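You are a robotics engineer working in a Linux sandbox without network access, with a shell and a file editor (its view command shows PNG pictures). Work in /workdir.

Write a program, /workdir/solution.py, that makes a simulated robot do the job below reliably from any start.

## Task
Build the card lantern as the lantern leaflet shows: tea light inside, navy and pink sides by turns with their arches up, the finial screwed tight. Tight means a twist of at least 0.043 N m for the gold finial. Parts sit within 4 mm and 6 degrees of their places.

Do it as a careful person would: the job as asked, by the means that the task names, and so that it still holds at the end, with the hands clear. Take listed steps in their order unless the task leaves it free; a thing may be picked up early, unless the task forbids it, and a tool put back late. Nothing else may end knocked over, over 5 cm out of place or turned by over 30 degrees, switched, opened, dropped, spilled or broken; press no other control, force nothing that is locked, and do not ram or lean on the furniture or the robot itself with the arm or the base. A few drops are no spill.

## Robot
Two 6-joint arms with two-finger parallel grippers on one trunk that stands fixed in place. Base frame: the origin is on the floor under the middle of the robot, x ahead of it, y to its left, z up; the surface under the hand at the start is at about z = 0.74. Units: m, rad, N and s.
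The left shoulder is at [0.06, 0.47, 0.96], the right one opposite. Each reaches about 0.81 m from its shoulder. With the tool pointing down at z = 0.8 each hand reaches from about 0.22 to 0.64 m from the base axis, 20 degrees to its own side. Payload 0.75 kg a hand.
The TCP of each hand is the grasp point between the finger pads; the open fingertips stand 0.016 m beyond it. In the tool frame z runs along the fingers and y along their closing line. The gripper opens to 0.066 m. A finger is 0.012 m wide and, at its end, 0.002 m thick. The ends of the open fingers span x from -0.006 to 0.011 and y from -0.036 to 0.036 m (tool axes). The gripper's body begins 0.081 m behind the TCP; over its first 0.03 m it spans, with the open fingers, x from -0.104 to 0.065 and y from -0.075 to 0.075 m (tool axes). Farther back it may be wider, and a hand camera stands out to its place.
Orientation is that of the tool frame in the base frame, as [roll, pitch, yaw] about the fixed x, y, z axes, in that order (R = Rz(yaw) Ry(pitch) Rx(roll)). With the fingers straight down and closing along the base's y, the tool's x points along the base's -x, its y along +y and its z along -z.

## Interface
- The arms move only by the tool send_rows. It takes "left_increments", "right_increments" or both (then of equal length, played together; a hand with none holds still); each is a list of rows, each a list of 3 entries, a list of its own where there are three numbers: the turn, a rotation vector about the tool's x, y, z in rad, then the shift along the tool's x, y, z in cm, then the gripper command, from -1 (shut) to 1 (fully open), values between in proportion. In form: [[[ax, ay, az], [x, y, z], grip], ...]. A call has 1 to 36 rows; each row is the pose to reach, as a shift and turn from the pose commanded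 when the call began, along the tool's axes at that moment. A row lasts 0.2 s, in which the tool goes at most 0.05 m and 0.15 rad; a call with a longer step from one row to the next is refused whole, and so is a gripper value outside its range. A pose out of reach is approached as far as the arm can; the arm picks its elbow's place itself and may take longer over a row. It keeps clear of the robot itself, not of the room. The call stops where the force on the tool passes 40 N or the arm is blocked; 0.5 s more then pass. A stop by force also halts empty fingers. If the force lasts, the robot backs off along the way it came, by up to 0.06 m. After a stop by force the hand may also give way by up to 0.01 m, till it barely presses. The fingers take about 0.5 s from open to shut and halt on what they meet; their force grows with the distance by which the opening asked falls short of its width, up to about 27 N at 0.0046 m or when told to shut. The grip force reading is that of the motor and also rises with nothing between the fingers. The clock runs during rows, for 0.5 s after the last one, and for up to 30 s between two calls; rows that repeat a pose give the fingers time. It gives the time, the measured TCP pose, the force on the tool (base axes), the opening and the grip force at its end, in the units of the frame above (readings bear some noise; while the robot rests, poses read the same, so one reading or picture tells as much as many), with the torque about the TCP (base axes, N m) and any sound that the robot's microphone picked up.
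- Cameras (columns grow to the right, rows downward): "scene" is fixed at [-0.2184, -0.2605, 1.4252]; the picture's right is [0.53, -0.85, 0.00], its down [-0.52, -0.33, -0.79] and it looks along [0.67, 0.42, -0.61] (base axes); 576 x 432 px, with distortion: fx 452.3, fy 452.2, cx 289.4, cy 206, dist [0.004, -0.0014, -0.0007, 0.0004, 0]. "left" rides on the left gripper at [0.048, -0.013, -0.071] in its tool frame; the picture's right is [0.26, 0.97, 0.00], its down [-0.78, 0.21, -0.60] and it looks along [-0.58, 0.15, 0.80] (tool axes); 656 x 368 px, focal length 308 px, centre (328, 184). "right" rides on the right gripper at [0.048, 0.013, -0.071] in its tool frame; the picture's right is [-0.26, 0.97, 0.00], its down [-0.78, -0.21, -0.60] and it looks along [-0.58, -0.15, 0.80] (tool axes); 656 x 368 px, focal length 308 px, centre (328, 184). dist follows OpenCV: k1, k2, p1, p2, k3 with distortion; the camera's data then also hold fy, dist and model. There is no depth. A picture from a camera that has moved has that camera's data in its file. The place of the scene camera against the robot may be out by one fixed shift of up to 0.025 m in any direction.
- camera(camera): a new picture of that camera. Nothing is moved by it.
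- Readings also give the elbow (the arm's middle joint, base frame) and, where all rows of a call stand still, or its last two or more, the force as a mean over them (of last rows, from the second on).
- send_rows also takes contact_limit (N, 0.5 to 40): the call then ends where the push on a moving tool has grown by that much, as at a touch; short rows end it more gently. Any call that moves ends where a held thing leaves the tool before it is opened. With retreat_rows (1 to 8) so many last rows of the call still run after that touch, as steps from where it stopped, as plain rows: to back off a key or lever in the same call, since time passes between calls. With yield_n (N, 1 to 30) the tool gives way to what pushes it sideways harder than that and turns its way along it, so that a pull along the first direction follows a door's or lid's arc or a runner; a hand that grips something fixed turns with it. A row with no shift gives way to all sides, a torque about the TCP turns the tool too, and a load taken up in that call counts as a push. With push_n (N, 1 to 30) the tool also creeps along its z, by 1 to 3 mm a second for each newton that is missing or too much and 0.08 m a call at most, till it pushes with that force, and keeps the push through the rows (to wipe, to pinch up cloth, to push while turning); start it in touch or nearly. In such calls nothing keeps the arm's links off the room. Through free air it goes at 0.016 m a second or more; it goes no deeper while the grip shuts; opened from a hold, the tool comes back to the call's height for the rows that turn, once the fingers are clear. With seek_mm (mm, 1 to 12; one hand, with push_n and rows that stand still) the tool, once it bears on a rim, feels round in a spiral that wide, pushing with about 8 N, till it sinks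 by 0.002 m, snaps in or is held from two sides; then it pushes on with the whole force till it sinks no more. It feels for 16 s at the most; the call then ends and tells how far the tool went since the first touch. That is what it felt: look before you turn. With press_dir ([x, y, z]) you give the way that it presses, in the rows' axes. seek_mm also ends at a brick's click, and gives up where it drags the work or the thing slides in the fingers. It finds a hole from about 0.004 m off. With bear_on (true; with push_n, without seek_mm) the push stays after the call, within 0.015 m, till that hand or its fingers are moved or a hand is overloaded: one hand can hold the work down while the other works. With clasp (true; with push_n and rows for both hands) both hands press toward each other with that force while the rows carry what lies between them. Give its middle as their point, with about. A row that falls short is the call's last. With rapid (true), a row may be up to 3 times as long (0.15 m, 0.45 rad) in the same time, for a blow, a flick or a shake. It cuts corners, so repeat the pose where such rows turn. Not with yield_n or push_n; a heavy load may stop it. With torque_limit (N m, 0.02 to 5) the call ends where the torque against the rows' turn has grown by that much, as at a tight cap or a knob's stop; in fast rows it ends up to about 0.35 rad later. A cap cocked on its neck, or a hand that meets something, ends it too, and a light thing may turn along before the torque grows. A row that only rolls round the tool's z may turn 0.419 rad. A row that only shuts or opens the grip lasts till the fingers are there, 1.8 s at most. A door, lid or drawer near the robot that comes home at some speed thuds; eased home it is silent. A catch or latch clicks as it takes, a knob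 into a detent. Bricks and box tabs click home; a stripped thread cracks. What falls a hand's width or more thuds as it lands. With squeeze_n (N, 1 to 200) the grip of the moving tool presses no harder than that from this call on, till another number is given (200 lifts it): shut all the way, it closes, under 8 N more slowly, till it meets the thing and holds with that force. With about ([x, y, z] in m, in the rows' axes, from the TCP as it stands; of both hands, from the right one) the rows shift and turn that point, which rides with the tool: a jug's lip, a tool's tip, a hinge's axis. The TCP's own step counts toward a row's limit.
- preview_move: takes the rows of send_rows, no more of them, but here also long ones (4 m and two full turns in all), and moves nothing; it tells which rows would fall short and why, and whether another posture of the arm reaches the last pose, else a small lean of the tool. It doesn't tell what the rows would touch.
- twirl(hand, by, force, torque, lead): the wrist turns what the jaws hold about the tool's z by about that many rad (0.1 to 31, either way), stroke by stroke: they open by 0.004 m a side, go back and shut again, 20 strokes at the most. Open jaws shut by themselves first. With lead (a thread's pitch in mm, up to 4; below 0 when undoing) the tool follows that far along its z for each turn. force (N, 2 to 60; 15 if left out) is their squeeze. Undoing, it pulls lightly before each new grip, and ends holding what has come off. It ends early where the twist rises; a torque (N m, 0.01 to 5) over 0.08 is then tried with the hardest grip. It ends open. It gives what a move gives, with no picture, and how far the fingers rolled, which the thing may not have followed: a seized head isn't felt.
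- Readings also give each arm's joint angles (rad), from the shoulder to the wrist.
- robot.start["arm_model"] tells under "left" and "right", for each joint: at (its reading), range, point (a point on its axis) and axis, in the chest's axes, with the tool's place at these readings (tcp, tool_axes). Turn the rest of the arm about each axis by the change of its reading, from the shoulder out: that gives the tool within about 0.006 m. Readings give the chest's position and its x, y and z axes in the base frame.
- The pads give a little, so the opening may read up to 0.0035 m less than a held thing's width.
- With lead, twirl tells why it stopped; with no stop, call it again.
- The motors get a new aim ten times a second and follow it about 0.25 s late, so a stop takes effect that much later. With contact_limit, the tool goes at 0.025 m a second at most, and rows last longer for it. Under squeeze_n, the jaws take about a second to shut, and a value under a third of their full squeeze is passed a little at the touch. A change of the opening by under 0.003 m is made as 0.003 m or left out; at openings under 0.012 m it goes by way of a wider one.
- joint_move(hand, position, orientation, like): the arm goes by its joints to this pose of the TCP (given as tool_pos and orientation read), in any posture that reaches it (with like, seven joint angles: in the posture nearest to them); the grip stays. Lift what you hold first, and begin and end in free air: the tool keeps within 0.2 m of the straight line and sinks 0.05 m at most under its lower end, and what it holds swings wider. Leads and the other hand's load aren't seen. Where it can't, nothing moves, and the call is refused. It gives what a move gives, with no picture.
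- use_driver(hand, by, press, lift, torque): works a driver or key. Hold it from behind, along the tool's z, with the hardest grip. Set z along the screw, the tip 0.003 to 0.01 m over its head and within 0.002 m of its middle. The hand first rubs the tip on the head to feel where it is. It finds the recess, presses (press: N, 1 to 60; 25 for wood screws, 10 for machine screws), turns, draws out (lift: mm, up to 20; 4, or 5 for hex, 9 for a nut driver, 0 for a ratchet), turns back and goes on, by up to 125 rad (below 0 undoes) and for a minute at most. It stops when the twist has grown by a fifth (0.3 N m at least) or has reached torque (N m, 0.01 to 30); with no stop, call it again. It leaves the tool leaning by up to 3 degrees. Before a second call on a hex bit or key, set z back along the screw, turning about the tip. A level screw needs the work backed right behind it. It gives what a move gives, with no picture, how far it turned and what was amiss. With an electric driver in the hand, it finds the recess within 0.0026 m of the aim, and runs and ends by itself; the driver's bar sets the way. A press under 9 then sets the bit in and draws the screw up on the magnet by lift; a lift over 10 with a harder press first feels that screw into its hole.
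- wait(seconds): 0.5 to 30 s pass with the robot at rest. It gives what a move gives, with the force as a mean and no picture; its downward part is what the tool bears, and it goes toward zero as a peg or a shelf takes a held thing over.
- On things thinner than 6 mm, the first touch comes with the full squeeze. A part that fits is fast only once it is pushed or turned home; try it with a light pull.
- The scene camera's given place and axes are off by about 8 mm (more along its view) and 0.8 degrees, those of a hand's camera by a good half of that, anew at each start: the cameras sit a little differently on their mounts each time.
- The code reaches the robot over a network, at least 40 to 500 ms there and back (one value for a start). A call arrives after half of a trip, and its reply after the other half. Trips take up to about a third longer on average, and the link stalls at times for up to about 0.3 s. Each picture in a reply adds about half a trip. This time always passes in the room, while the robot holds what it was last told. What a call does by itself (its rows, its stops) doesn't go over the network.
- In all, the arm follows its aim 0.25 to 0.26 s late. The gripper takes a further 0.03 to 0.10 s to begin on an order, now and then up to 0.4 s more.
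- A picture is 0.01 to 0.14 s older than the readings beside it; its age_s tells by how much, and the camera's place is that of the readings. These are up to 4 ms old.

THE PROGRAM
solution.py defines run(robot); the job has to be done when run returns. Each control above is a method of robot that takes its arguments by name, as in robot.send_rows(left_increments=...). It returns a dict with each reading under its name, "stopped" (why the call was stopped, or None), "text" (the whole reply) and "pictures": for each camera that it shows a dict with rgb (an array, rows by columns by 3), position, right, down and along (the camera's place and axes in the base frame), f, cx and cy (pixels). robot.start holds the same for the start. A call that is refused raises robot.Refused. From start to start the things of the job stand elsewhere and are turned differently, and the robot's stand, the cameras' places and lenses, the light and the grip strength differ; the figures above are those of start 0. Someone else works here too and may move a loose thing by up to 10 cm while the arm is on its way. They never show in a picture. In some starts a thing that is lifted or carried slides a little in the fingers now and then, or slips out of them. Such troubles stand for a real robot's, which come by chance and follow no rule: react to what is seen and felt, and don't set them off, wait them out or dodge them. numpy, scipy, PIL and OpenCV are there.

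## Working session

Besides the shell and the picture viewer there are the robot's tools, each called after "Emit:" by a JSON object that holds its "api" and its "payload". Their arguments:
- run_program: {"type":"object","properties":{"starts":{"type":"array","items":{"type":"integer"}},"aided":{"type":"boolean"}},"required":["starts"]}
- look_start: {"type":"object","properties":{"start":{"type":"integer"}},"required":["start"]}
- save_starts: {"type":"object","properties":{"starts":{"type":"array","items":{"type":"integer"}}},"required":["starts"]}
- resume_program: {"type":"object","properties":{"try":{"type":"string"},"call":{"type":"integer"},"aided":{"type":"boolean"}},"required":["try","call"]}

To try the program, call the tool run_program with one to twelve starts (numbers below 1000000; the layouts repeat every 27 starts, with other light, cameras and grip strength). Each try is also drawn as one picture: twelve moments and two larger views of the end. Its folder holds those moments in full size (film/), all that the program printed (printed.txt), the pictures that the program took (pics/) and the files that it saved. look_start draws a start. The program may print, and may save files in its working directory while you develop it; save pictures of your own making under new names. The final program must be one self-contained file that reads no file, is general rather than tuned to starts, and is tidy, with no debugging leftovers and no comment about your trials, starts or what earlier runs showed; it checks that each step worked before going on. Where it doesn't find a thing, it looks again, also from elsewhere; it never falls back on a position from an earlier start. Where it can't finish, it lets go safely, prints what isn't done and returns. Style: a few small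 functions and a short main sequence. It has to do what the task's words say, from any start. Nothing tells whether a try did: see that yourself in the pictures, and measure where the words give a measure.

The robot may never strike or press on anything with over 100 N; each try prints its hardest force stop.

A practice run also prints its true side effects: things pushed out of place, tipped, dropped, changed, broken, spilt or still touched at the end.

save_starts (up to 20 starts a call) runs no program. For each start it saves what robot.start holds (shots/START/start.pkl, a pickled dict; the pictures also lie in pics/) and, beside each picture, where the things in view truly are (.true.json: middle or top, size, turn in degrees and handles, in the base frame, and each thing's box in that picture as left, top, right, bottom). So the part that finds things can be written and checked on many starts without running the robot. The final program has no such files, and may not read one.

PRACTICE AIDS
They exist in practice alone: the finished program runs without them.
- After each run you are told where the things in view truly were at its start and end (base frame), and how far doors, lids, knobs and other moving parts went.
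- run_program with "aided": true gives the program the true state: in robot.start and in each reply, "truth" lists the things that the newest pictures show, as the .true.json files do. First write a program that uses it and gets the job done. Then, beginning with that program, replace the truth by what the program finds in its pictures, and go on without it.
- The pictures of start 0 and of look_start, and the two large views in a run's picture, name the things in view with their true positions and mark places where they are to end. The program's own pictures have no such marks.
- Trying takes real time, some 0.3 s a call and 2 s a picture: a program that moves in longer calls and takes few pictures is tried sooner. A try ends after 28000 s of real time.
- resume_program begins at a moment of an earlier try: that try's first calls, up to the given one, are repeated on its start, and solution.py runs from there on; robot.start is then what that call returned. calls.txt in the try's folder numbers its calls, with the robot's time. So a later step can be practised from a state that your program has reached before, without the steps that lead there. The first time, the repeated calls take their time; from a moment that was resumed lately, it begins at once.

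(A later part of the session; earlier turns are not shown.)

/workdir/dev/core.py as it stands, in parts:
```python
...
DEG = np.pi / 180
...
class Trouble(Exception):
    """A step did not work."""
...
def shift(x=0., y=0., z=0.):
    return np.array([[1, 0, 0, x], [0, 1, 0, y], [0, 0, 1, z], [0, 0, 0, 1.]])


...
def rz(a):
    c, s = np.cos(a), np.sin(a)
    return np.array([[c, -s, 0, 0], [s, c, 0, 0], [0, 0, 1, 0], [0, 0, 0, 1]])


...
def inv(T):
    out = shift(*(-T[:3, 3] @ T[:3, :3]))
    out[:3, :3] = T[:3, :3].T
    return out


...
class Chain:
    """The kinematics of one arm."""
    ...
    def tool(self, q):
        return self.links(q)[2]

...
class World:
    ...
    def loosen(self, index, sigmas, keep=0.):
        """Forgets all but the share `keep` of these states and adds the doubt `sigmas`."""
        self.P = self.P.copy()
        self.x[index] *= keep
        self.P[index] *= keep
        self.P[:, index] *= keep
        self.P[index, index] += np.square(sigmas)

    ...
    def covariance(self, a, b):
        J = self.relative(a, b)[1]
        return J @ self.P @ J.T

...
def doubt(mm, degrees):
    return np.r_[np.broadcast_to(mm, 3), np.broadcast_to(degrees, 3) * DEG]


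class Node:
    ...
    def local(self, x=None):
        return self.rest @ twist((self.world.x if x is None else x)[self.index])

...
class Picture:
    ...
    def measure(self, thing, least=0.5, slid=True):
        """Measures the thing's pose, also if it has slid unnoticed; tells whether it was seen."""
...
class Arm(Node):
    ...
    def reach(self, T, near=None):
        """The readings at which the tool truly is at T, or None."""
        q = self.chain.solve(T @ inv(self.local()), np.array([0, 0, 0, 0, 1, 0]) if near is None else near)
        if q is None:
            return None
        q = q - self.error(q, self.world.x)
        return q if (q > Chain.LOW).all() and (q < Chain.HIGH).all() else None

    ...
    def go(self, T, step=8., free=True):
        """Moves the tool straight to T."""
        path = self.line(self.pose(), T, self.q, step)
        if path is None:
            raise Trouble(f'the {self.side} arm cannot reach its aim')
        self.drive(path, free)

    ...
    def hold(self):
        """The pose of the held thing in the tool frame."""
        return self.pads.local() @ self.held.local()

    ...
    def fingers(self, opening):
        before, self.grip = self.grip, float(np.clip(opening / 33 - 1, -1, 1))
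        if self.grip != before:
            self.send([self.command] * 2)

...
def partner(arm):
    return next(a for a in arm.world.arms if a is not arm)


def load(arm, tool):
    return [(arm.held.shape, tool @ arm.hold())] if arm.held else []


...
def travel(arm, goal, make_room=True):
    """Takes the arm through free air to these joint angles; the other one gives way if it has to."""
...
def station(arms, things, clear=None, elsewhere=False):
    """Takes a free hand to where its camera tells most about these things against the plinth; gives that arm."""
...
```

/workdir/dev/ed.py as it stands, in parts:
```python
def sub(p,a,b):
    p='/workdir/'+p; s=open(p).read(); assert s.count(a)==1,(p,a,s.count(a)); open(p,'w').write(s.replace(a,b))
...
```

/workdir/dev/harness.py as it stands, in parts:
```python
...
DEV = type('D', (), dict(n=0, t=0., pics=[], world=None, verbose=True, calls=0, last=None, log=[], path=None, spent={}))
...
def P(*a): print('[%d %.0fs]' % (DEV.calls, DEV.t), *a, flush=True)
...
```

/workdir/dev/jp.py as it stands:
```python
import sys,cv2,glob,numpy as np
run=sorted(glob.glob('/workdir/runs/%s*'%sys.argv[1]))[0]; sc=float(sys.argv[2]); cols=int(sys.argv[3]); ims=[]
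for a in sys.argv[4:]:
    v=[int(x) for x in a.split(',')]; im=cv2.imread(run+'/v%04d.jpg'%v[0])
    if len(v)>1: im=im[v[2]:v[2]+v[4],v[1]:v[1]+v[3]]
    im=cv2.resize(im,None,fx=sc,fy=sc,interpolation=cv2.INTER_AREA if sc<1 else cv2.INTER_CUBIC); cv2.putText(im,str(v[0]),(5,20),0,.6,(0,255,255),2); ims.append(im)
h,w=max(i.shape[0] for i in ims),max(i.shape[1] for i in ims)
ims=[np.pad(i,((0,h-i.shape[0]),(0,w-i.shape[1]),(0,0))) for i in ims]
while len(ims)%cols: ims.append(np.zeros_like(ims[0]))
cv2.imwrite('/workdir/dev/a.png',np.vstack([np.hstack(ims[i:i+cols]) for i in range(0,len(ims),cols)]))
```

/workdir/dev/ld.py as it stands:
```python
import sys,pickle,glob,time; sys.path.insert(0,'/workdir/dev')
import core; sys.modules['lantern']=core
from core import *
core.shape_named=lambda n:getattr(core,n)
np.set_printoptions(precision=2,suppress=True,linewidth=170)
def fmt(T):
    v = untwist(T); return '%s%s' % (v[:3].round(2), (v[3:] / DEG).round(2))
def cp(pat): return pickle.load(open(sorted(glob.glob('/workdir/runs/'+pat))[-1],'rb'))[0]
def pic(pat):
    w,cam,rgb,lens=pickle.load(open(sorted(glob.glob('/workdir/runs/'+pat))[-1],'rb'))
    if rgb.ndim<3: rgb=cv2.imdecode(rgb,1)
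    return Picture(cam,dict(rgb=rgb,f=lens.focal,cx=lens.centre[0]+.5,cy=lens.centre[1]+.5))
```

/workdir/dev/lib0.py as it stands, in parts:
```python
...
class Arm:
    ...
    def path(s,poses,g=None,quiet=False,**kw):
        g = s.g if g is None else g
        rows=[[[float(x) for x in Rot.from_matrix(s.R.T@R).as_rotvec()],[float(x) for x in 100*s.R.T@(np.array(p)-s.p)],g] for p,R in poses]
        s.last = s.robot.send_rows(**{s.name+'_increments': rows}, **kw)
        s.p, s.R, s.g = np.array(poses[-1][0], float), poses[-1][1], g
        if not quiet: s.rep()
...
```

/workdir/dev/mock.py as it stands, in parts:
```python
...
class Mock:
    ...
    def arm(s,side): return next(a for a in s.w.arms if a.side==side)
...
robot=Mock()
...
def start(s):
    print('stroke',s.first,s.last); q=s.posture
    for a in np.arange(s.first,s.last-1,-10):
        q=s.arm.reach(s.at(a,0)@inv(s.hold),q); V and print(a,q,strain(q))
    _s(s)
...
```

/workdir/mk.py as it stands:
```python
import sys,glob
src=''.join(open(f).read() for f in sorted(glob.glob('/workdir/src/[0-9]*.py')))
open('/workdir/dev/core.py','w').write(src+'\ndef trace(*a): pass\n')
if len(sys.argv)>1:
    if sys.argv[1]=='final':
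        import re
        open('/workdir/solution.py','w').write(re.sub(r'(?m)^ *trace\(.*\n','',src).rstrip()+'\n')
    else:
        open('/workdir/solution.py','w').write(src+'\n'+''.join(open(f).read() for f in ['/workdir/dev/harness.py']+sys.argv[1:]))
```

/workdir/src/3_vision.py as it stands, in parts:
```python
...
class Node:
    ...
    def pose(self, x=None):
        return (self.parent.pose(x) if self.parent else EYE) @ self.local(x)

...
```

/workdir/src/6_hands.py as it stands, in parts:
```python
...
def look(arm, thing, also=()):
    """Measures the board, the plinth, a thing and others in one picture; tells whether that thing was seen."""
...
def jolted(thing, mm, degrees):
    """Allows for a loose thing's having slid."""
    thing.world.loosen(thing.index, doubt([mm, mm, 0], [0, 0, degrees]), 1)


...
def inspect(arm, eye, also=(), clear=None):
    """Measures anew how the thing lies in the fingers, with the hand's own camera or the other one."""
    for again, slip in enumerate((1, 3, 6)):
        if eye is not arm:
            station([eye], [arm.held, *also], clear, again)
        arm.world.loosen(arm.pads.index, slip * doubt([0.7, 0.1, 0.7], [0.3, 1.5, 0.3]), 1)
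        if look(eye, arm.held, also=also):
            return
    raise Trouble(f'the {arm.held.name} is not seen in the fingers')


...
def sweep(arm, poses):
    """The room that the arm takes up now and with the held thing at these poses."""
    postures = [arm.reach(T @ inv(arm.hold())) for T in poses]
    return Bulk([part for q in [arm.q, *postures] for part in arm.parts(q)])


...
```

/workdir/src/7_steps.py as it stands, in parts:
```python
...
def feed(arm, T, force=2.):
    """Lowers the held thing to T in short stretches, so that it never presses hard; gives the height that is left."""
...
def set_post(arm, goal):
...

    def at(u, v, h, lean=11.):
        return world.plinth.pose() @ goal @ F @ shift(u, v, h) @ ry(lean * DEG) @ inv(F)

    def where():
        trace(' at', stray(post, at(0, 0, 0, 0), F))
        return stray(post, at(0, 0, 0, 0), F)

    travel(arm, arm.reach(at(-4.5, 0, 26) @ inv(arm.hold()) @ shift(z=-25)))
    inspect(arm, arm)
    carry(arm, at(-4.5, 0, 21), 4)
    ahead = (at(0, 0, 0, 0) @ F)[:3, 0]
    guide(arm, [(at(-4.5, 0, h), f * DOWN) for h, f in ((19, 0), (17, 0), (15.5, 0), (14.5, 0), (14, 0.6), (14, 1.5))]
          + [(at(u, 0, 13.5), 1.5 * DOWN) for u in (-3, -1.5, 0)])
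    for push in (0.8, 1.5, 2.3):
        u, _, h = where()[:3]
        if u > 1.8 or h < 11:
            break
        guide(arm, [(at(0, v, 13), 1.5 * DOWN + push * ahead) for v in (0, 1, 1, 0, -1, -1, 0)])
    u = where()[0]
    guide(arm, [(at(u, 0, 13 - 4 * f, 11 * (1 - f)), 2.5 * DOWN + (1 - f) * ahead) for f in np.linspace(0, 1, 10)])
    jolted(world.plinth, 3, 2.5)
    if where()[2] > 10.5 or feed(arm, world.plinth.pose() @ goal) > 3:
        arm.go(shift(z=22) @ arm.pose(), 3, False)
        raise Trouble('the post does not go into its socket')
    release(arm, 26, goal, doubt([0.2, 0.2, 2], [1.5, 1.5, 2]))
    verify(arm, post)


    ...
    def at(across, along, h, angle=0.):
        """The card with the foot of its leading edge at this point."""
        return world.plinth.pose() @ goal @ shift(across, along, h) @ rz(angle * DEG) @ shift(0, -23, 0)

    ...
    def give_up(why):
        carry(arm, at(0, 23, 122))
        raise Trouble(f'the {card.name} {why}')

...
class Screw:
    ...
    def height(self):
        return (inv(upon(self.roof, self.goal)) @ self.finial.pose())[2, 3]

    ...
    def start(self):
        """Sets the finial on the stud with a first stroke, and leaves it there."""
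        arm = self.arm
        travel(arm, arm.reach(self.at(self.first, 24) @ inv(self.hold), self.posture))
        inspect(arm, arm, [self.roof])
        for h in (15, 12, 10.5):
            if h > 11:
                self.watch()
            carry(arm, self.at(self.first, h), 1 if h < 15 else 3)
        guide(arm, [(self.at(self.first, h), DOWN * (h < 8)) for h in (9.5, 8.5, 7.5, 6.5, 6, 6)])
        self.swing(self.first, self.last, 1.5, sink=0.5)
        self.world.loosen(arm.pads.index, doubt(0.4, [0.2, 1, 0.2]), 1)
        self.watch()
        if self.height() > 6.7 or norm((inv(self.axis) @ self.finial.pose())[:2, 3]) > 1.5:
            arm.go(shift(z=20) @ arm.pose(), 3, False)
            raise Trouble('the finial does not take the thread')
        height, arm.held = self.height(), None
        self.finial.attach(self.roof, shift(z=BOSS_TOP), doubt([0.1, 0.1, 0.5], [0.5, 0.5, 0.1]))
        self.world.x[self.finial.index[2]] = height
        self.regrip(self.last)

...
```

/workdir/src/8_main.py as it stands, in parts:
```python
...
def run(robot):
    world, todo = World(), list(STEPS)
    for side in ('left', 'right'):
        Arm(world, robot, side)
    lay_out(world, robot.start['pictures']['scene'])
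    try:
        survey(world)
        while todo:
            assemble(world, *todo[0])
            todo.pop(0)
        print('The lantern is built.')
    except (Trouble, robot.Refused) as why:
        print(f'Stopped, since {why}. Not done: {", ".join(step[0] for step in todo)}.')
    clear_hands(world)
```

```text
truly, at the start (base frame, m): grooved post middle [0.518, 0.272, 0.81], turned -60.0 degrees; grooved post middle [0.518, 0.324, 0.81], turned -60.0 degrees; grooved post middle [0.518, 0.376, 0.81], turned -60.0 degrees; grooved post middle [0.576, 0.272, 0.81], turned -60.0 degrees; grooved post middle [0.576, 0.324, 0.81], turned -60.0 degrees; grooved post middle [0.576, 0.376, 0.81], turned -60.0 degrees; navy star side middle [0.514, -0.02, 0.8], turned -90.0 degrees; pink flower side middle [0.514, -0.096, 0.8], turned -90.0 degrees; navy star side middle [0.514, -0.172, 0.8], turned -90.0 degrees; pink flower side middle [0.58, -0.02, 0.8], turned -90.0 degrees; navy star side middle [0.58, -0.096, 0.8], turned -90.0 degrees; pink flower side middle [0.58, -0.172, 0.8], turned -90.0 degrees; battery tea light middle [0.399, 0.152, 0.768], turned -94.0 degrees; crown ring middle [0.385, 0.315, 0.762], turned -90.0 degrees; lantern roof middle [0.318, -0.136, 0.78], turned 104.0 degrees; gold finial middle [0.397, 0.056, 0.761], turned 157.0 degrees
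truly, at the end (base frame, m): grooved post middle [0.418, -0.066, 0.755], turned -160.0 degrees; grooved post middle [0.518, 0.324, 0.81], turned -60.0 degrees; grooved post middle [0.518, 0.376, 0.81], turned -60.0 degrees; grooved post middle [0.576, 0.272, 0.81], turned -60.0 degrees; grooved post middle [0.576, 0.324, 0.81], turned -60.0 degrees; grooved post middle [0.576, 0.376, 0.81], turned -60.0 degrees; navy star side middle [0.514, -0.02, 0.8], turned -90.0 degrees; pink flower side middle [0.514, -0.096, 0.8], turned -90.0 degrees; navy star side middle [0.514, -0.172, 0.8], turned -90.0 degrees; pink flower side middle [0.58, -0.02, 0.8], turned -90.0 degrees; navy star side middle [0.58, -0.096, 0.8], turned -90.0 degrees; pink flower side middle [0.58, -0.172, 0.8], turned -90.0 degrees; battery tea light middle [0.512, 0.114, 0.781], turned -125.0 degrees; crown ring middle [0.385, 0.315, 0.762], turned -90.0 degrees; lantern roof middle [0.318, -0.136, 0.78], turned 104.0 degrees; gold finial middle [0.397, 0.056, 0.761], turned 157.0 degrees
                                                                                                                                                                                                                                                                                                                                                                                                                                                                                                                                                                                                                                                                                                                                                                                                                                                                                                                                                                                                                                                                                                                                                                                                                                                                                                                                                                       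                                                                                                                                                                                                                                                                                                                                                                                                                                                                                                                                                                                                                                                                                                                                                                                                                                                                                                                                                                                                                                                                                                                                                                                                             
[102 230s] END

start 23: the program ran to its end; ended at 1162 s after 587 calls; force stops 0; side effects: none; picture: runs/041_start23/film.png
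truly, at the start (base frame, m): grooved post middle [0.518, 0.171, 0.81], turned -60.0 degrees; grooved post middle [0.518, 0.223, 0.81], turned -60.0 degrees; grooved post middle [0.518, 0.275, 0.81], turned -60.0 degrees; grooved post middle [0.576, 0.171, 0.81], turned -60.0 degrees; grooved post middle [0.576, 0.223, 0.81], turned -60.0 degrees; grooved post middle [0.576, 0.275, 0.81], turned -60.0 degrees; navy star side middle [0.514, -0.12, 0.8], turned -90.0 degrees; pink flower side middle [0.514, -0.196, 0.8], turned -90.0 degrees; navy star side middle [0.514, -0.272, 0.8], turned -90.0 degrees; pink flower side middle [0.58, -0.12, 0.8], turned -90.0 degrees; navy star side middle [0.58, -0.196, 0.8], turned -90.0 degrees; pink flower side middle [0.58, -0.272, 0.8], turned -90.0 degrees; battery tea light middle [0.395, 0.06, 0.768], turned 124.0 degrees; crown ring middle [0.385, 0.215, 0.762], turned -90.0 degrees; lantern roof middle [0.348, -0.136, 0.78], turned 173.0 degrees; gold finial middle [0.413, -0.031, 0.761], turned 22.0 degrees
truly, at the end (base frame, m): grooved post middle [0.556, 0.03, 0.814], turned -99.0 degrees; grooved post middle [0.501, -0.041, 0.814], turned -99.0 degrees; grooved post middle [0.516, 0.061, 0.814], turned -159.0 degrees; grooved post middle [0.466, 0.043, 0.814], turned -99.0 degrees; grooved post middle [0.458, -0.009, 0.814], turned -39.0 degrees; navy star side middle [0.463, 0.016, 0.818], turned -98.0 degrees; pink flower side middle [0.491, 0.051, 0.818], turned -158.0 degrees; navy star side middle [0.524, -0.033, 0.818], turned -158.0 degrees; pink flower side middle [0.479, -0.026, 0.818], turned -38.0 degrees; navy star side middle [0.535, 0.045, 0.818], turned -38.0 degrees; crown ring middle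 [0.507, 0.009, 0.871], turned 142.0 degrees; lantern roof middle [0.507, 0.009, 0.899], turned -161.0 degrees; lantern project board middle [0.457, 0.01, 0.754], turned -90.0 degrees
                                                                                                                                                                                                                                                                                                                                                                                                                                                                                                                                                                                                                                                                                                                                                                                                                                                                                                                                                                                                                                                                                                                                                                                                                                                                                                                                                                                                                                                                                                                                                                                                                                                                                                                                                                                                                                                                                                                                                                                                                                                                                                                                                                                                                                                                                                        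                                                                                                                                                                                                                                                                           
[587 1162s] END
```

```bash
cd /workdir; for s in 8 11 12 14 15 16 24 25 18 20 21 23; do echo "== $s"; awk '/CHECKPOINT survey/{f=1} f' runs/041_start$s/printed.txt | grep -E "Once|Stopped|built|not clear|DROPP| spot " | cut -c1-110 | head -12; done; grep -h lifted runs/041*/printed.txt | tr -d '[]' | awk '{print $6}' | sort -n | sed -n '1,3p;$p'; python - <<'E'
import re
for s in (8,11,12,14,15,16,24,25,18,20,23):
    L=[l for l in open(f'runs/041_start{s}/printed.txt') if ' screw ' in l]
    r=[(l.split()[3],float(l.split()[4]),float(l.split()[-1])) for l in L]
    print(s,len(r),'first',[x[1] for x in r[:4]],' '.join('%.2f/%.1f'%x[1:] for x in r[-9:]))
E
```

```text
== 8
The lantern is built.
== 11
Once more, since the navy side does not go into its grooves.
The lantern is built.
== 12
[30 85s]  spot tea light 0.57 [-165   74    0]
[33 90s]  spot tea light 0.51 [  -5 -214    0]
[35 94s]  spot tea light 0.55 [123 278   0]
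[37 98s]  spot tea light 0.85 [-169   78    0]
The lantern is built.
== 14
The lantern is built.
== 15
[347 780s]  spot roof 1.09 [ -89 -214    0]
The lantern is built.
== 16
The lantern is built.
== 24
Once more, since the navy side does not go into its grooves.
Once more, since the navy side does not sit at its place.
[404 950s]  spot roof 1.13 [ -69 -234    0]
The lantern is built.
== 25
The lantern is built.
== 18
[39 97s] DROPPED tea light 0.0 066
Once more, since it was let go on purpose.
[345 798s] DROPPED crown ring 0.0 
Once more, since it was let go on purpose.
The lantern is built.
== 20
[347 777s] DROPPED roof 0.0 : 0.0
Once more, since it was let go on purpose.
[385 850s] DROPPED finial 0.0 .0
Once more, since it was let go on purpose.
The lantern is built.
== 21
[48 103s] DROPPED post 13.2 0.066
Once more, since it was let go on purpose.
Once more, since the post does not go into its socket.
Once more, since the post does not go into its socket.
Once more, since the post does not go into its socket.
Once more, since the post does not go into its socket.
Once more, since the post does not go into its socket.
Stopped, since the post could not be set. Not done: post, post, post, post, post, post, navy side, navy side, 
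== 23
Once more, since the post does not go into its socket.
[173 369s] DROPPED navy side 0.4 0.0004
Once more, since it was let go on purpose.
The lantern is built.
14.24
15.7
16.24
26.75
8 53 first [23.99, 11.97, 5.69, 5.51] 0.01/-5.7 -0.00/-6.4 -0.01/-7.1 -0.01/-7.6 -0.02/-8.1 -0.03/-8.0 -0.03/-9.0 -0.03/-12.4 -0.11/-9.4
11 42 first [24.22, 16.14, 5.82, 5.6] 0.21/-4.8 0.20/-5.2 0.17/-5.1 0.15/-5.1 0.13/-5.7 0.12/-6.1 0.10/-9.9 0.09/-15.8 -0.02/-12.6
12 44 first [24.12, 15.27, 5.91, 5.72] 0.32/-5.2 0.29/-4.7 0.26/-4.7 0.23/-5.2 0.21/-6.3 0.17/-7.4 0.15/-8.3 0.14/-14.0 0.08/-11.2
14 64 first [23.23, 10.12, 5.76, 5.64] 0.18/-2.0 0.17/-2.1 0.15/-2.8 0.14/-3.3 0.12/-4.0 -0.01/-2.7 -0.03/-5.7 -0.02/-8.8 -0.00/-6.2
15 50 first [24.4, 16.04, 6.02, 5.73] 0.13/-6.2 0.12/-6.1 0.11/-6.0 0.03/-4.5 0.04/-6.5 0.06/-6.8 0.07/-10.5 0.07/-15.8 0.07/-12.4
16 71 first [24.0, 7.96, 5.67, 5.5] 0.01/-4.6 0.00/-6.0 -0.00/-7.0 0.01/-8.1 0.01/-7.8 0.01/-7.9 0.02/-8.3 0.02/-12.9 -0.08/-9.6
24 47 first [23.87, 16.02, 5.95, 5.61] 0.37/-2.2 0.37/-2.9 0.37/-3.9 0.37/-3.6 0.37/-5.3 0.24/-2.6 0.22/-6.9 0.21/-11.7 0.22/-9.1
25 47 first [21.11, 16.29, 5.73, 5.55] 0.11/-3.9 0.09/-4.8 0.08/-5.7 0.07/-5.8 0.06/-6.0 0.05/-6.4 -0.05/-3.7 -0.04/-11.3 -0.07/-8.7
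18 76 first [24.74, 15.2, 5.79, 5.55] 0.06/-4.7 0.05/-5.1 0.05/-6.7 0.05/-7.0 -0.09/-4.6 -0.06/-6.7 -0.06/-7.8 -0.04/-12.7 -0.10/-10.2
20 47 first [22.86, 8.77, 6.22, 5.61] 0.27/-3.4 0.26/-3.6 0.24/-3.5 0.22/-3.9 0.21/-4.3 0.09/-3.4 0.07/-6.0 0.06/-11.6 0.10/-9.0
23 61 first [23.8, 10.26, 5.66, 5.73] 0.18/-6.7 0.17/-7.0 0.15/-7.3 0.13/-4.7 0.11/-7.3 0.12/-7.2 0.12/-7.8 0.12/-13.0 0.08/-10.5
```

```bash
cd /workdir; c(){ echo "== $1"; awk -v a=$2 -v b=$3 '{n=substr($1,2)+0; if(n>=a&&n<=b) print}' runs/041_start$1/printed.txt | grep -v "CHECKPOINT\|fit . board" | cut -c1-140; }; c 21 46 72; grep -B14 -A12 "Once more, since the post" runs/041_start23/printed.txt | grep -v "CHECKPOINT\|fit . board" | cut -c1-140;  grep -E "depth|door|Once|VERIFY|PLAN" runs/041_start24/printed.txt | grep -B12 -A10 "does not sit" | cut -c1-150
```

```text
== 21
[48 103s] DROPPED post 13.2 0.066
[50 110s]   fit l plinth 0.81 m2 [ 0.39 -0.43  0.72][-0.09 -0.03  0.05]
[50 110s]   fit l post 0.75 m1 [ 0.16 -1.17 -1.52][-0.18 -0.23 -0.45]
[50 110s]   fit l post 0.74 m0 [ 0.12 -0.98 -1.77][ 0.47 -0.09 -0.55]
[52 116s]  at [-3.05 -8.55 24.82 -1.48 11.18  1.07]
[53 118s]  at [-3.12 -9.3  24.8  -1.25 11.02  0.01]
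[54 120s]  at [-2.39 -8.25 24.41 -1.22 10.56  0.18]
[55 122s]  at [-1.6  -8.94 23.79 -1.15 10.47  0.14]
[56 124s]  at [-3.69 -9.64 24.41 -1.47 -0.64 -0.13]
[59 128s]   fit l plinth 0.68 m2 [-0.58  3.12  0.61][-0.03 -0.02  0.17]
[59 128s]   fit l plinth 0.64 m0 [-0.35  2.79  0.25][-0.01 -0.01  0.29]
[59 128s]   fit l post 0.41 m1 [-0.3   0.23 -0.01][0.41 0.41 0.09]
[59 128s]   fit l post 0.72 m11 [ -0.05 -12.3    0.88][-18.63   0.35   0.85]
[61 134s]  at [-1.36 -4.3  22.53 -1.08 11.48  0.32]
[62 136s]  at [-0.16 -4.88 22.63 -0.78 11.23  0.36]
[63 138s]  at [ 1.98 -4.17 21.04 -0.8  10.67  0.47]
[63 138s]  at [ 1.98 -4.17 21.04 -0.8  10.67  0.47]
[64 141s]  at [ 0.16 -2.83 14.08 -0.54 -0.02  0.08]
[67 144s]   fit l plinth 0.65 m8 [ 6.1  -1.76  0.03][-0.   -0.01  4.92]
[67 144s]   fit l plinth 0.69 m1 [5.85 0.45 0.07][ 0.   -0.    4.94]
[67 144s]   fit l post 0.75 m6 [-0.2  -2.12 -0.55][-3.3   0.27  0.21]
[67 144s]   fit l post 0.79 m1 [-0.02 -3.09  1.28][-5.36 -0.05  0.2 ]
[69 150s]  at [-4.21 -1.13 15.05 -0.14 11.19 -0.4 ]
[70 152s]  at [-1.52 -1.44 15.14 -0.35 10.36 -0.07]
[71 154s]  at [ 1.37 -1.5  14.99 -0.15 10.41  0.29]
[72 156s]  at [ 4.28 -0.68 14.66 -0.23 10.17  0.45]
[117 255s] PLAN 0.5 post left [-2. -5. 41.] az 30 tilt 58 -> left [-2. -5. 41.] az -60 tilt 58
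[119 262s]   fit l post 0.95 m0 [ 0.    0.01 -0.01][-0.04 -0.01  0.2 ]
[123 267s] grab post 13.0
[124 270s] lifted [-0.28 -0.17 19.71]
[127 278s]   fit l plinth 0.95 m1 [-0.14  0.27 -0.15][ 0.06  0.   -0.13]
[127 278s]   fit l post 0.88 m0 [ 0.03 -0.46  0.8 ][-0.36 -0.15  0.1 ]
[129 283s]  at [-4.95 -1.56 14.16 -0.06 11.3  -0.51]
[130 285s]  at [-3.32 -3.11 13.68 -0.28 11.28 -0.24]
[131 287s]  at [-2.09 -2.58 13.71 -0.41 11.51  0.05]
[132 289s]  at [-0.98 -1.98 13.24 -0.35 11.61  0.25]
[133 292s]  at [ 0.19 -1.48 14.11 -0.74  0.08 -0.09]
Once more, since the post does not go into its socket.
[136 295s]   fit l plinth 0.88 m2 [ 1.31 -0.31  0.48][-0.11  0.03 -0.41]
[136 295s]   fit l post 0.87 m1 [0.11 0.12 0.1 ][ 0.35 -0.19 -0.02]
[138 301s]  at [-3.31 -1.15 13.28  0.16 11.07 -0.1 ]
[139 303s]  at [-1.77 -1.05 12.94 -0.13 11.52  0.3 ]
[140 305s]  at [-0.86 -1.32 12.8  -0.21 11.73  0.65]
[141 307s]  at [ 0.82  1.28  9.21  0.33 11.01  0.32]
[142 309s]  at [0.42 3.87 2.83 0.86 0.31 0.08]
[143 311s]  feed [-1.22 -0.42 -0.65  0.15 -0.05  0.25]
[147 316s]   fit l plinth 0.94 m1 [ 0.5   0.14 -0.05][-0.01  0.05  0.19]
[214 506s]  depth True [ -0.64  24.61  56.27  -0.45 -21.38  55.76] [ 2.91 -0.27  1.05 -0.2 ]
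[216 511s]  depth True [  1.47  21.76  34.27   1.83 -24.24  34.22] [0.97 0.75 2.8  0.9 ]
[220 518s] VERIFY navy side True [ 0.22  0.26  1.74 -0.62 -1.51 -0.3 ] [8.07 2.28 0.02][-0.01 -0.    0.82]
[220 518s] PLAN 4.8 navy side right [ -0. -20.  96.] az 89 tilt 50 -> left [ -0. -19.  97.] az -30 tilt 40
[249 584s]  door [-0.86 -0.78 -1.64 -0.3  -0.16  0.31]
[250 586s]  door [-0.91  0.72 -0.82  0.07 -0.19  0.18]
[252 593s]  depth True [ -1.75  22.47  87.58  -2.05 -23.53  87.64] [ 2.31 -0.82 -0.01 -0.17]
[254 599s]  depth True [ -0.31  22.22  50.52  -0.61 -23.78  50.55] [1.8  0.05 2.97 0.34]
[256 603s]  depth True [ -0.63  22.56  32.87  -0.59 -23.44  32.86] [2.18 0.06 2.92 0.21]
[260 608s] VERIFY navy side True [-0.1  -1.23 12.19  3.06  0.53  0.61] [8.06 2.1  0.03][-0.   -0.    0.84]
[263 619s] VERIFY navy side True [-0.39 -1.11 11.23  2.79  0.1   1.33] [8.12 2.09 0.03][-0.   -0.    0.79]
[265 623s] VERIFY navy side True [-0.17 -1.05 11.03  2.69  0.05  1.33] [8.12 2.09 0.03][-0.  -0.   0.8]
Once more, since the navy side does not sit at its place.
[265 623s] PLAN 1.8 navy side left [-0.  3. 97.] az -28 tilt 33 -> left [-0.  3. 97.] az -30 tilt 30
[278 650s]  door [ 0.09  1.43  1.75  0.15  0.09 -0.36]
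[279 652s]  door [ 1.16 -0.29 -2.15 -0.24 -0.27 -0.07]
[281 659s]  depth True [ -0.58  21.93  85.25  -0.64 -24.07  85.37] [1.76 0.21 3.1  0.39]
[283 663s]  depth True [  0.83  21.16  51.85   0.63 -24.84  52.01] [0.57 0.87 3.06 0.92]
[285 669s]  depth True [ -1.2   22.21  30.5   -1.28 -23.79  30.69] [ 1.82  0.09  2.93 -1.07]
[289 675s] VERIFY navy side True [-0.03  0.13  0.51 -0.07  0.6   0.14] [8.32 2.3  0.04][-0.   -0.    0.65]
[289 675s] PLAN 3.4 pink side right [-0.  0. 94.] az 90 tilt 70 -> right [-0.  0. 94.] az 90 tilt 70
[289 675s] PLAN 3.4 pink side right [-0.  0. 94.] az 90 tilt 70 -> right [-0.  0. 94.] az 90 tilt 70
[301 704s]  door [-0.47  0.27 -0.38  0.32  0.4  -0.03]
```

View /workdir/runs/041_start23/film.png

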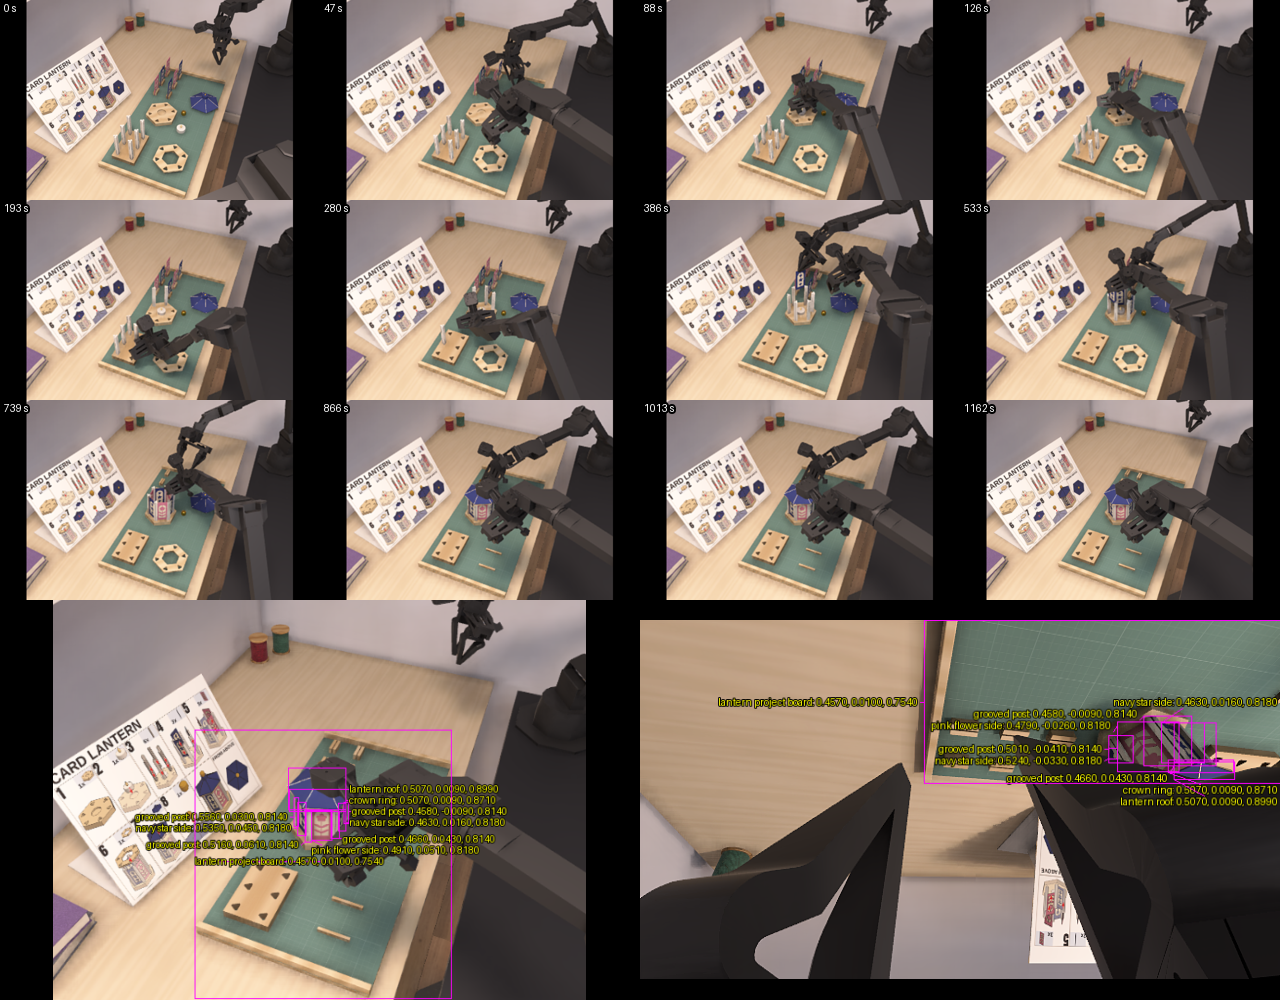

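```bash
cd /workdir; python dev/jp.py 041_start21 0.8 2 50,300,0,750,736 67,300,0,750,736
```

```text
(no output)
```

View /workdir/dev/a.png

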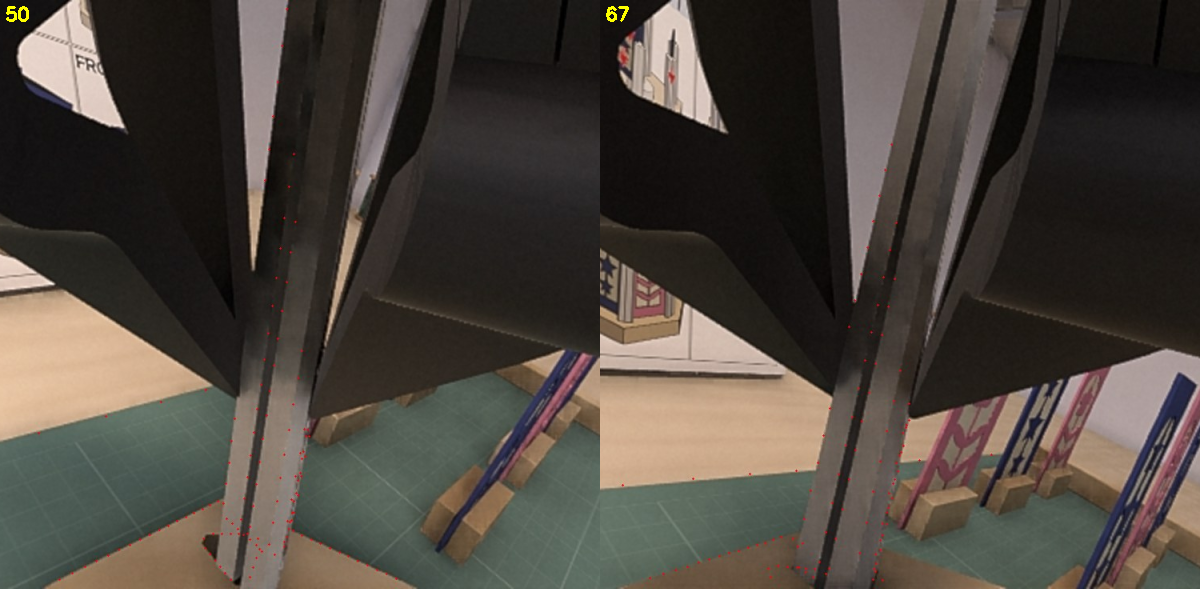

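```bash
cd /workdir; cat > dev/slide.py <<'E'
from ld import *
import glob
res=[]
for d in sorted(glob.glob('/workdir/runs/04[01]_*'))[::2]:
    if d.endswith('041_start21'): continue
    log=pickle.load(open(d+'/log.pkl','rb'))
    for e in log:
        if e['names'][2:4]==['travel','set_post']:
            f=d+'/v%04d.pkl'%(e['call']+1)
            if not glob.glob(f): continue
            row=[]
            for s,sig in ((0,0),(0,3),(5,3),(9,3),(9,0)):
                p=pic(f.split('runs/')[1]); w=p.world; post=p.camera.parent.held
                if post is None: break
                p.measure(w.board); p.measure(w.plinth); T0=post.local()
                post.rest=post.rest@shift(z=s); w.loosen(post.index,doubt([0,0,sig],0),1)
                T0=p.camera.parent.hold()@shift(z=-s); ok=p.measure(post)
                row.append((inv(T0)@p.camera.parent.hold())[2,3])
            else:
                row.append(np.sqrt(w.covariance(p.camera.parent,post)[2,2])); res.append(row)
res=np.array(res); print(len(res)); r=res[:,:5]-res[:,:1]
print('wrong by >2mm',(np.abs(r)>2).sum(0)); print(res[(np.abs(r[:,1:4])>2).any(1)])
E
cd dev; OMP_NUM_THREADS=1 python slide.py; cd ..; python - <<'E'
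import pickle,sys,glob
sys.path.insert(0,'dev')
import numpy as np
np.set_printoptions(precision=1,suppress=True,linewidth=170)
from core import *
for s in (16,20,14):
    L=pickle.load(open(f'runs/041_start{s}/log.pkl','rb'))
    for e in L:
        if 'start' in e['names'] and e['path'] and 'swing' not in e['names']:
            ch=Chain(e['shoulder']); q=e['path'][0][-1]
            print(s,e['call'],e['names'][2],len(e['rows']),'q',(e['q']*1).round(2).tolist(),'err',1000*(e['q']-q),'mm',(ch.tool(e['q'])-ch.tool(q))[:3,3],'way',e['way'],'trim',1000*e['trim'][:,:3].ravel())
E
```

```text
73
wrong by >2mm [ 0  0  0  6 56]
[[ 0.62  0.67  0.76  8.72  7.99  0.3 ]
 [ 0.13  0.16  0.49  9.54  9.25  0.57]
 [ 1.19  1.37  1.6   8.13  8.2   0.61]
 [ 0.81  0.85  0.97 10.07  8.06  0.32]
 [ 0.1   0.1   0.15  7.72  7.89  0.3 ]
 [ 0.51  0.54  0.62  9.11  9.11  0.32]]
16 388 travel 27 q [0.69, 0.86, 0.69, 0.54, 1.17, -0.98] err [ -1.1 -12.9  28.4   6.8 -15.5  -6.7] mm [-0.9 -1.  -0.7] way [ 1.  1. -1. -1.  1.  1.] trim [-0.1  0.  -1.  -0.5 -0.1 -0.3]
16 391 go 4 q [0.69, 0.88, 0.7, 0.53, 1.16, -1.0] err [ 0.4  4.7  9.7 -3.  -0.9  4.4] mm [-1.  -1.1 -6.9] way [-1.  1.  1. -1. -1. -1.] trim [ 0.3  4.6 -8.  -0.1  3.8  5.7]
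16 393 go 5 q [0.69, 0.89, 0.67, 0.54, 1.17, -1.0] err [ -1.   11.2 -21.7   1.5   7.    2.4] mm [1.7 1.2 0.6] way [-1.  1. -1.  1. -1. -1.] trim [  0.2   2.9 -11.4  -0.    2.4   2.8]
16 394 go 3 q [0.69, 0.88, 0.69, 0.54, 1.16, -1.01] err [ -1.3  -0.5 -11.8  -0.4   0.5   0.8] mm [2.  0.5 4.7] way [-1. -1.  1.  1. -1. -1.] trim [ 0.5 -1.  -4.4 -0.3 -0.9 -3.2]
16 395 guide 6 q [0.69, 0.88, 0.71, 0.55, 1.14, -1.02] err [-2.  -3.1 -0.7  9.1 -5.9 -6.4] mm [1.2 0.8 3.5] way [-1.  1.  1.  1. -1. -1.] trim [ 1.  -0.8 -0.3 -0.7 -1.1  0.3]
20 397 travel 21 q [0.67, 0.85, 0.7, 0.57, 1.16, -1.0] err [-0.9 -0.8  2.3 -5.1  3.7  5.2] mm [ 0.1 -1.5 -1.1] way [ 1.  1. -1. -1.  1.  1.] trim [-0.6  0.8 -2.  -0.7  0.4  1. ]
20 400 go 3 q [0.68, 0.86, 0.73, 0.56, 1.13, -1.01] err [-0.9  2.6 12.3  1.5 -5.5 -0.4] mm [-0.3 -1.  -5.9] way [ 1.  1.  1. -1. -1. -1.] trim [-0.2  1.1 -2.8 -0.4  0.7  1.7]
20 402 go 4 q [0.68, 0.85, 0.73, 0.56, 1.13, -1.02] err [-0.3 -2.8  6.4 -1.6 -1.5 -6.1] mm [-0.2 -0.8 -0.7] way [ 1.  1. -1. -1.  1. -1.] trim [ 0.1  0.2 -7.1 -0.2 -0.1 -2. ]
20 403 go 2 q [0.68, 0.85, 0.73, 0.56, 1.12, -1.02] err [-0.1 -2.6  1.1  1.  -1.  -2.9] mm [-0.   0.1  1.4] way [ 1.  1. -1.  1. -1.  1.] trim [ 0.2  1.2 -9.3 -0.1  0.7 -0.1]
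20 404 guide 6 q [0.68, 0.86, 0.74, 0.56, 1.12, -1.02] err [ 1.4 -4.1 -3.   4.8  2.9  6.8] mm [-1.2  1.3  4.1] way [ 1.  1.  1.  1. -1. -1.] trim [ 0.2  2.1 -9.7 -0.   1.5  0.3]
14 361 travel 30 q [0.69, 0.85, 0.7, 0.51, 1.18, -0.9] err [-3.  -3.4  9.8  7.8 -2.7 -4.9] mm [-0.1 -1.1 -0.6] way [ 1.  1. -1. -1.  1.  1.] trim [0.2 0.2 0.4 0.  0.1 0.9]
14 364 go 3 q [0.69, 0.87, 0.71, 0.5, 1.17, -0.89] err [ 0.5  4.3  0.9 -2.6  2.6  5.4] mm [-0.6 -0.5 -3.5] way [ 1.  1.  1. -1. -1.  1.] trim [ 1.2  1.4 -3.1  0.9  1.1  3.9]
14 366 go 2 q [0.69, 0.86, 0.72, 0.5, 1.16, -0.9] err [ 1.4 -0.4  0.1 -0.6  0.7  0.9] mm [-0.7  0.5  0.1] way [ 1. -1.  1.  1. -1. -1.] trim [ 1.  -0.1 -3.4  0.8 -0.1  3.6]
14 367 go 2 q [0.69, 0.86, 0.71, 0.5, 1.16, -0.9] err [ 1.5  0.1 -7.4 -2.4  6.8  4.9] mm [-0.7  0.6  2.1] way [ 1. -1.  1.  1. -1. -1.] trim [ 0.5 -0.  -3.4  0.3 -0.3  3.6]
14 368 guide 6 q [0.69, 0.86, 0.75, 0.51, 1.13, -0.92] err [  1.5  -6.8  11.   11.  -15.2  -8. ] mm [-0.6  2.2  2.2] way [ 1.  1.  1.  1. -1. -1.] trim [ 0.  -0.  -0.8 -0.1 -0.2  5.8]
```

```bash
cd /workdir; python - <<'E'
import sys; sys.path.insert(0,'dev')
from ed import *
V,H,S,M='src/3_vision.py','src/6_hands.py','src/7_steps.py','src/8_main.py'
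sub(S,'''    travel(arm, arm.reach(at(-4.5, 0, 26) @ inv(arm.hold()) @ shift(z=-25)))
    inspect(arm, arm)
''','''    def give_up():
        """Lifts the post, and has the other camera see how far it has slid through the fingers."""
        jolted(world.plinth, 3, 2.5)
        arm.go(shift(z=22) @ arm.pose(), 3, False)
        world.loosen(post.index, doubt([0, 0, 8], 0), 1)
        inspect(arm, partner(arm), (), sweep(arm, [at(0, 0, 0, 0), at(0, 0, 50)]))
        raise Trouble('the post does not go into its socket')

    travel(arm, arm.reach(at(-4.5, 0, 26) @ inv(arm.hold()) @ shift(z=-25)))
    world.loosen(post.index, doubt([0, 0, 4], 0), 1)
    inspect(arm, arm)
''')
sub(S,'''        if u > 1.8 or h < 11:
            break
''','''        if h > 17.5:
            give_up()
        if u > 1.8 or h < 11:
            break
''')
sub(S,'''    jolted(world.plinth, 3, 2.5)
    if where()[2] > 10.5 or feed(arm, world.plinth.pose() @ goal) > 3:
        arm.go(shift(z=22) @ arm.pose(), 3, False)
        raise Trouble('the post does not go into its socket')
''','''    if where()[2] > 10.5 or feed(arm, world.plinth.pose() @ goal) > 3:
        give_up()
    jolted(world.plinth, 3, 2.5)
''')
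sub(S,"        height, arm.held = self.height(), None\n","        height, arm.held, self.hold = self.height(), None, inv(self.world.plan[1])\n")
sub(H,'''        if eye is not arm:
            station([eye], [arm.held, *also], clear, again)
        arm.world.loosen(arm.pads.index, slip * doubt([0.7, 0.1, 0.7], [0.3, 1.5, 0.3]), 1)
        if look(eye, arm.held, also=also):''','''        arm.world.loosen(arm.pads.index, slip * doubt([0.7, 0.1, 0.7], [0.3, 1.5, 0.3]), 1)
        if eye is not arm:
            station([eye], [arm.held, *also], clear, again)
        if look(eye, arm.held, also):''')
sub(M,'''    except (Trouble, robot.Refused) as why:
        print(f'Stopped''','''    except Exception as why:
        print(f'Stopped''')
E
grep -h " colour " runs/04[01]*/printed.txt | tr -d '[]' | awk '{n=$9;p=$10; a=($4=="navy")?n:p; b=($4=="navy")?p:n; print a,b,$4}' | sort -n | head -5;  grep -h " colour " runs/04[01]*/printed.txt | tr -d '[]' | awk '{n=$9;p=$10; a=($4=="navy")?n:p; b=($4=="navy")?p:n; print b/a,a,b,$4}' | sort -rn | head -3; grep -h " spot " runs/04[01]*/printed.txt | awk '$2+0<100' | wc -l; for s in 1 12 24; do grep " spot " runs/04[01]_start$s/printed.txt | head -8 | cut -c1-60; done
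```

```text
27. 0. navy
27. 0. navy
28. 0. navy
29. 0. navy
30. 0. navy
0.0793651 63. 5. navy
0.0731707 82. 6. navy
0.0704225 71. 5. navy
129
[8 22s]  spot roof 1.05 [-133 -214    0]
[8 22s]  spot tea light 1.01 [-137   38    0]
[8 22s]  spot finial 0.20 [  47 -230    0]
[10 27s]  spot finial 1.04 [-133  -18    0]
[6 17s]  spot roof 0.53 [-157 -242    0]
[6 17s]  spot tea light 0.99 [-133   38    0]
[6 17s]  spot finial 1.29 [-97 -18   0]
[8 21s]  spot roof 0.94 [-137 -238    0]
[30 85s]  spot tea light 0.57 [-165   74    0]
[33 90s]  spot tea light 0.51 [  -5 -214    0]
[35 94s]  spot tea light 0.55 [123 278   0]
[37 98s]  spot tea light 0.85 [-169   78    0]
[8 20s]  spot roof 0.75 [-161 -210    0]
[8 20s]  spot tea light 1.33 [-109   22    0]
[8 20s]  spot finial 1.38 [-137  -42    0]
[10 24s]  spot roof 0.74 [-133 -218    0]
[404 950s]  spot roof 1.13 [ -69 -234    0]
```

```bash
cd /workdir; cat > dev/drops.py <<'E'
DROPS = {18: ['tea light'], 20: ['post', 'finial'], 21: ['post']}
_take_up = take_up
def take_up(arm, thing, G, way):
    if not hasattr(DEV, 'drops'):
        here = np.array(arm.robot.start['right_tool_pos'] + arm.robot.start['left_tool_pos'])
        def same(s):
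            d = pickle.load(open('/workdir/shots/%d/start.pkl' % s, 'rb'))
            return np.abs(np.array(d['right_tool_pos'] + d['left_tool_pos']) - here).max() < 1e-4
        DEV.s, DEV.drops = next(((s, list(v)) for s, v in DROPS.items() if same(s)), (0, [])); P('DROPS', DEV.drops)
    w = arm.world
    if thing.name == 'finial' and 'finial' in DEV.drops:
        DEV.drops.remove('finial'); P('INJECT high grip')
        _take_up(arm, thing, shift(z=6) @ G, way); thing.rest = thing.rest @ shift(z=6); return
    _take_up(arm, thing, G, way)
    if thing.name in DEV.drops and (DEV.s != 20 or w.done == 3):
        DEV.drops.remove(thing.name); P('INJECT', thing.name)
        if DEV.s == 21: arm.fingers(way.width + 8); arm.fingers(0)
        else: w.plinth.rest = shift(*{18: (-50, 60), 20: (10, 45)}[DEV.s]) @ w.plinth.rest @ rz(8 * DEG)
E
python mk.py dev/drops.py; cd dev; OMP_NUM_THREADS=1 python mock.py 26 | tail -3
```

```text
stroke 14.999999999999986 -105.00000000000001
The lantern is built.
start 26 y0 10.0 robot time 955 calls 346 pics 143 cpu 69
```

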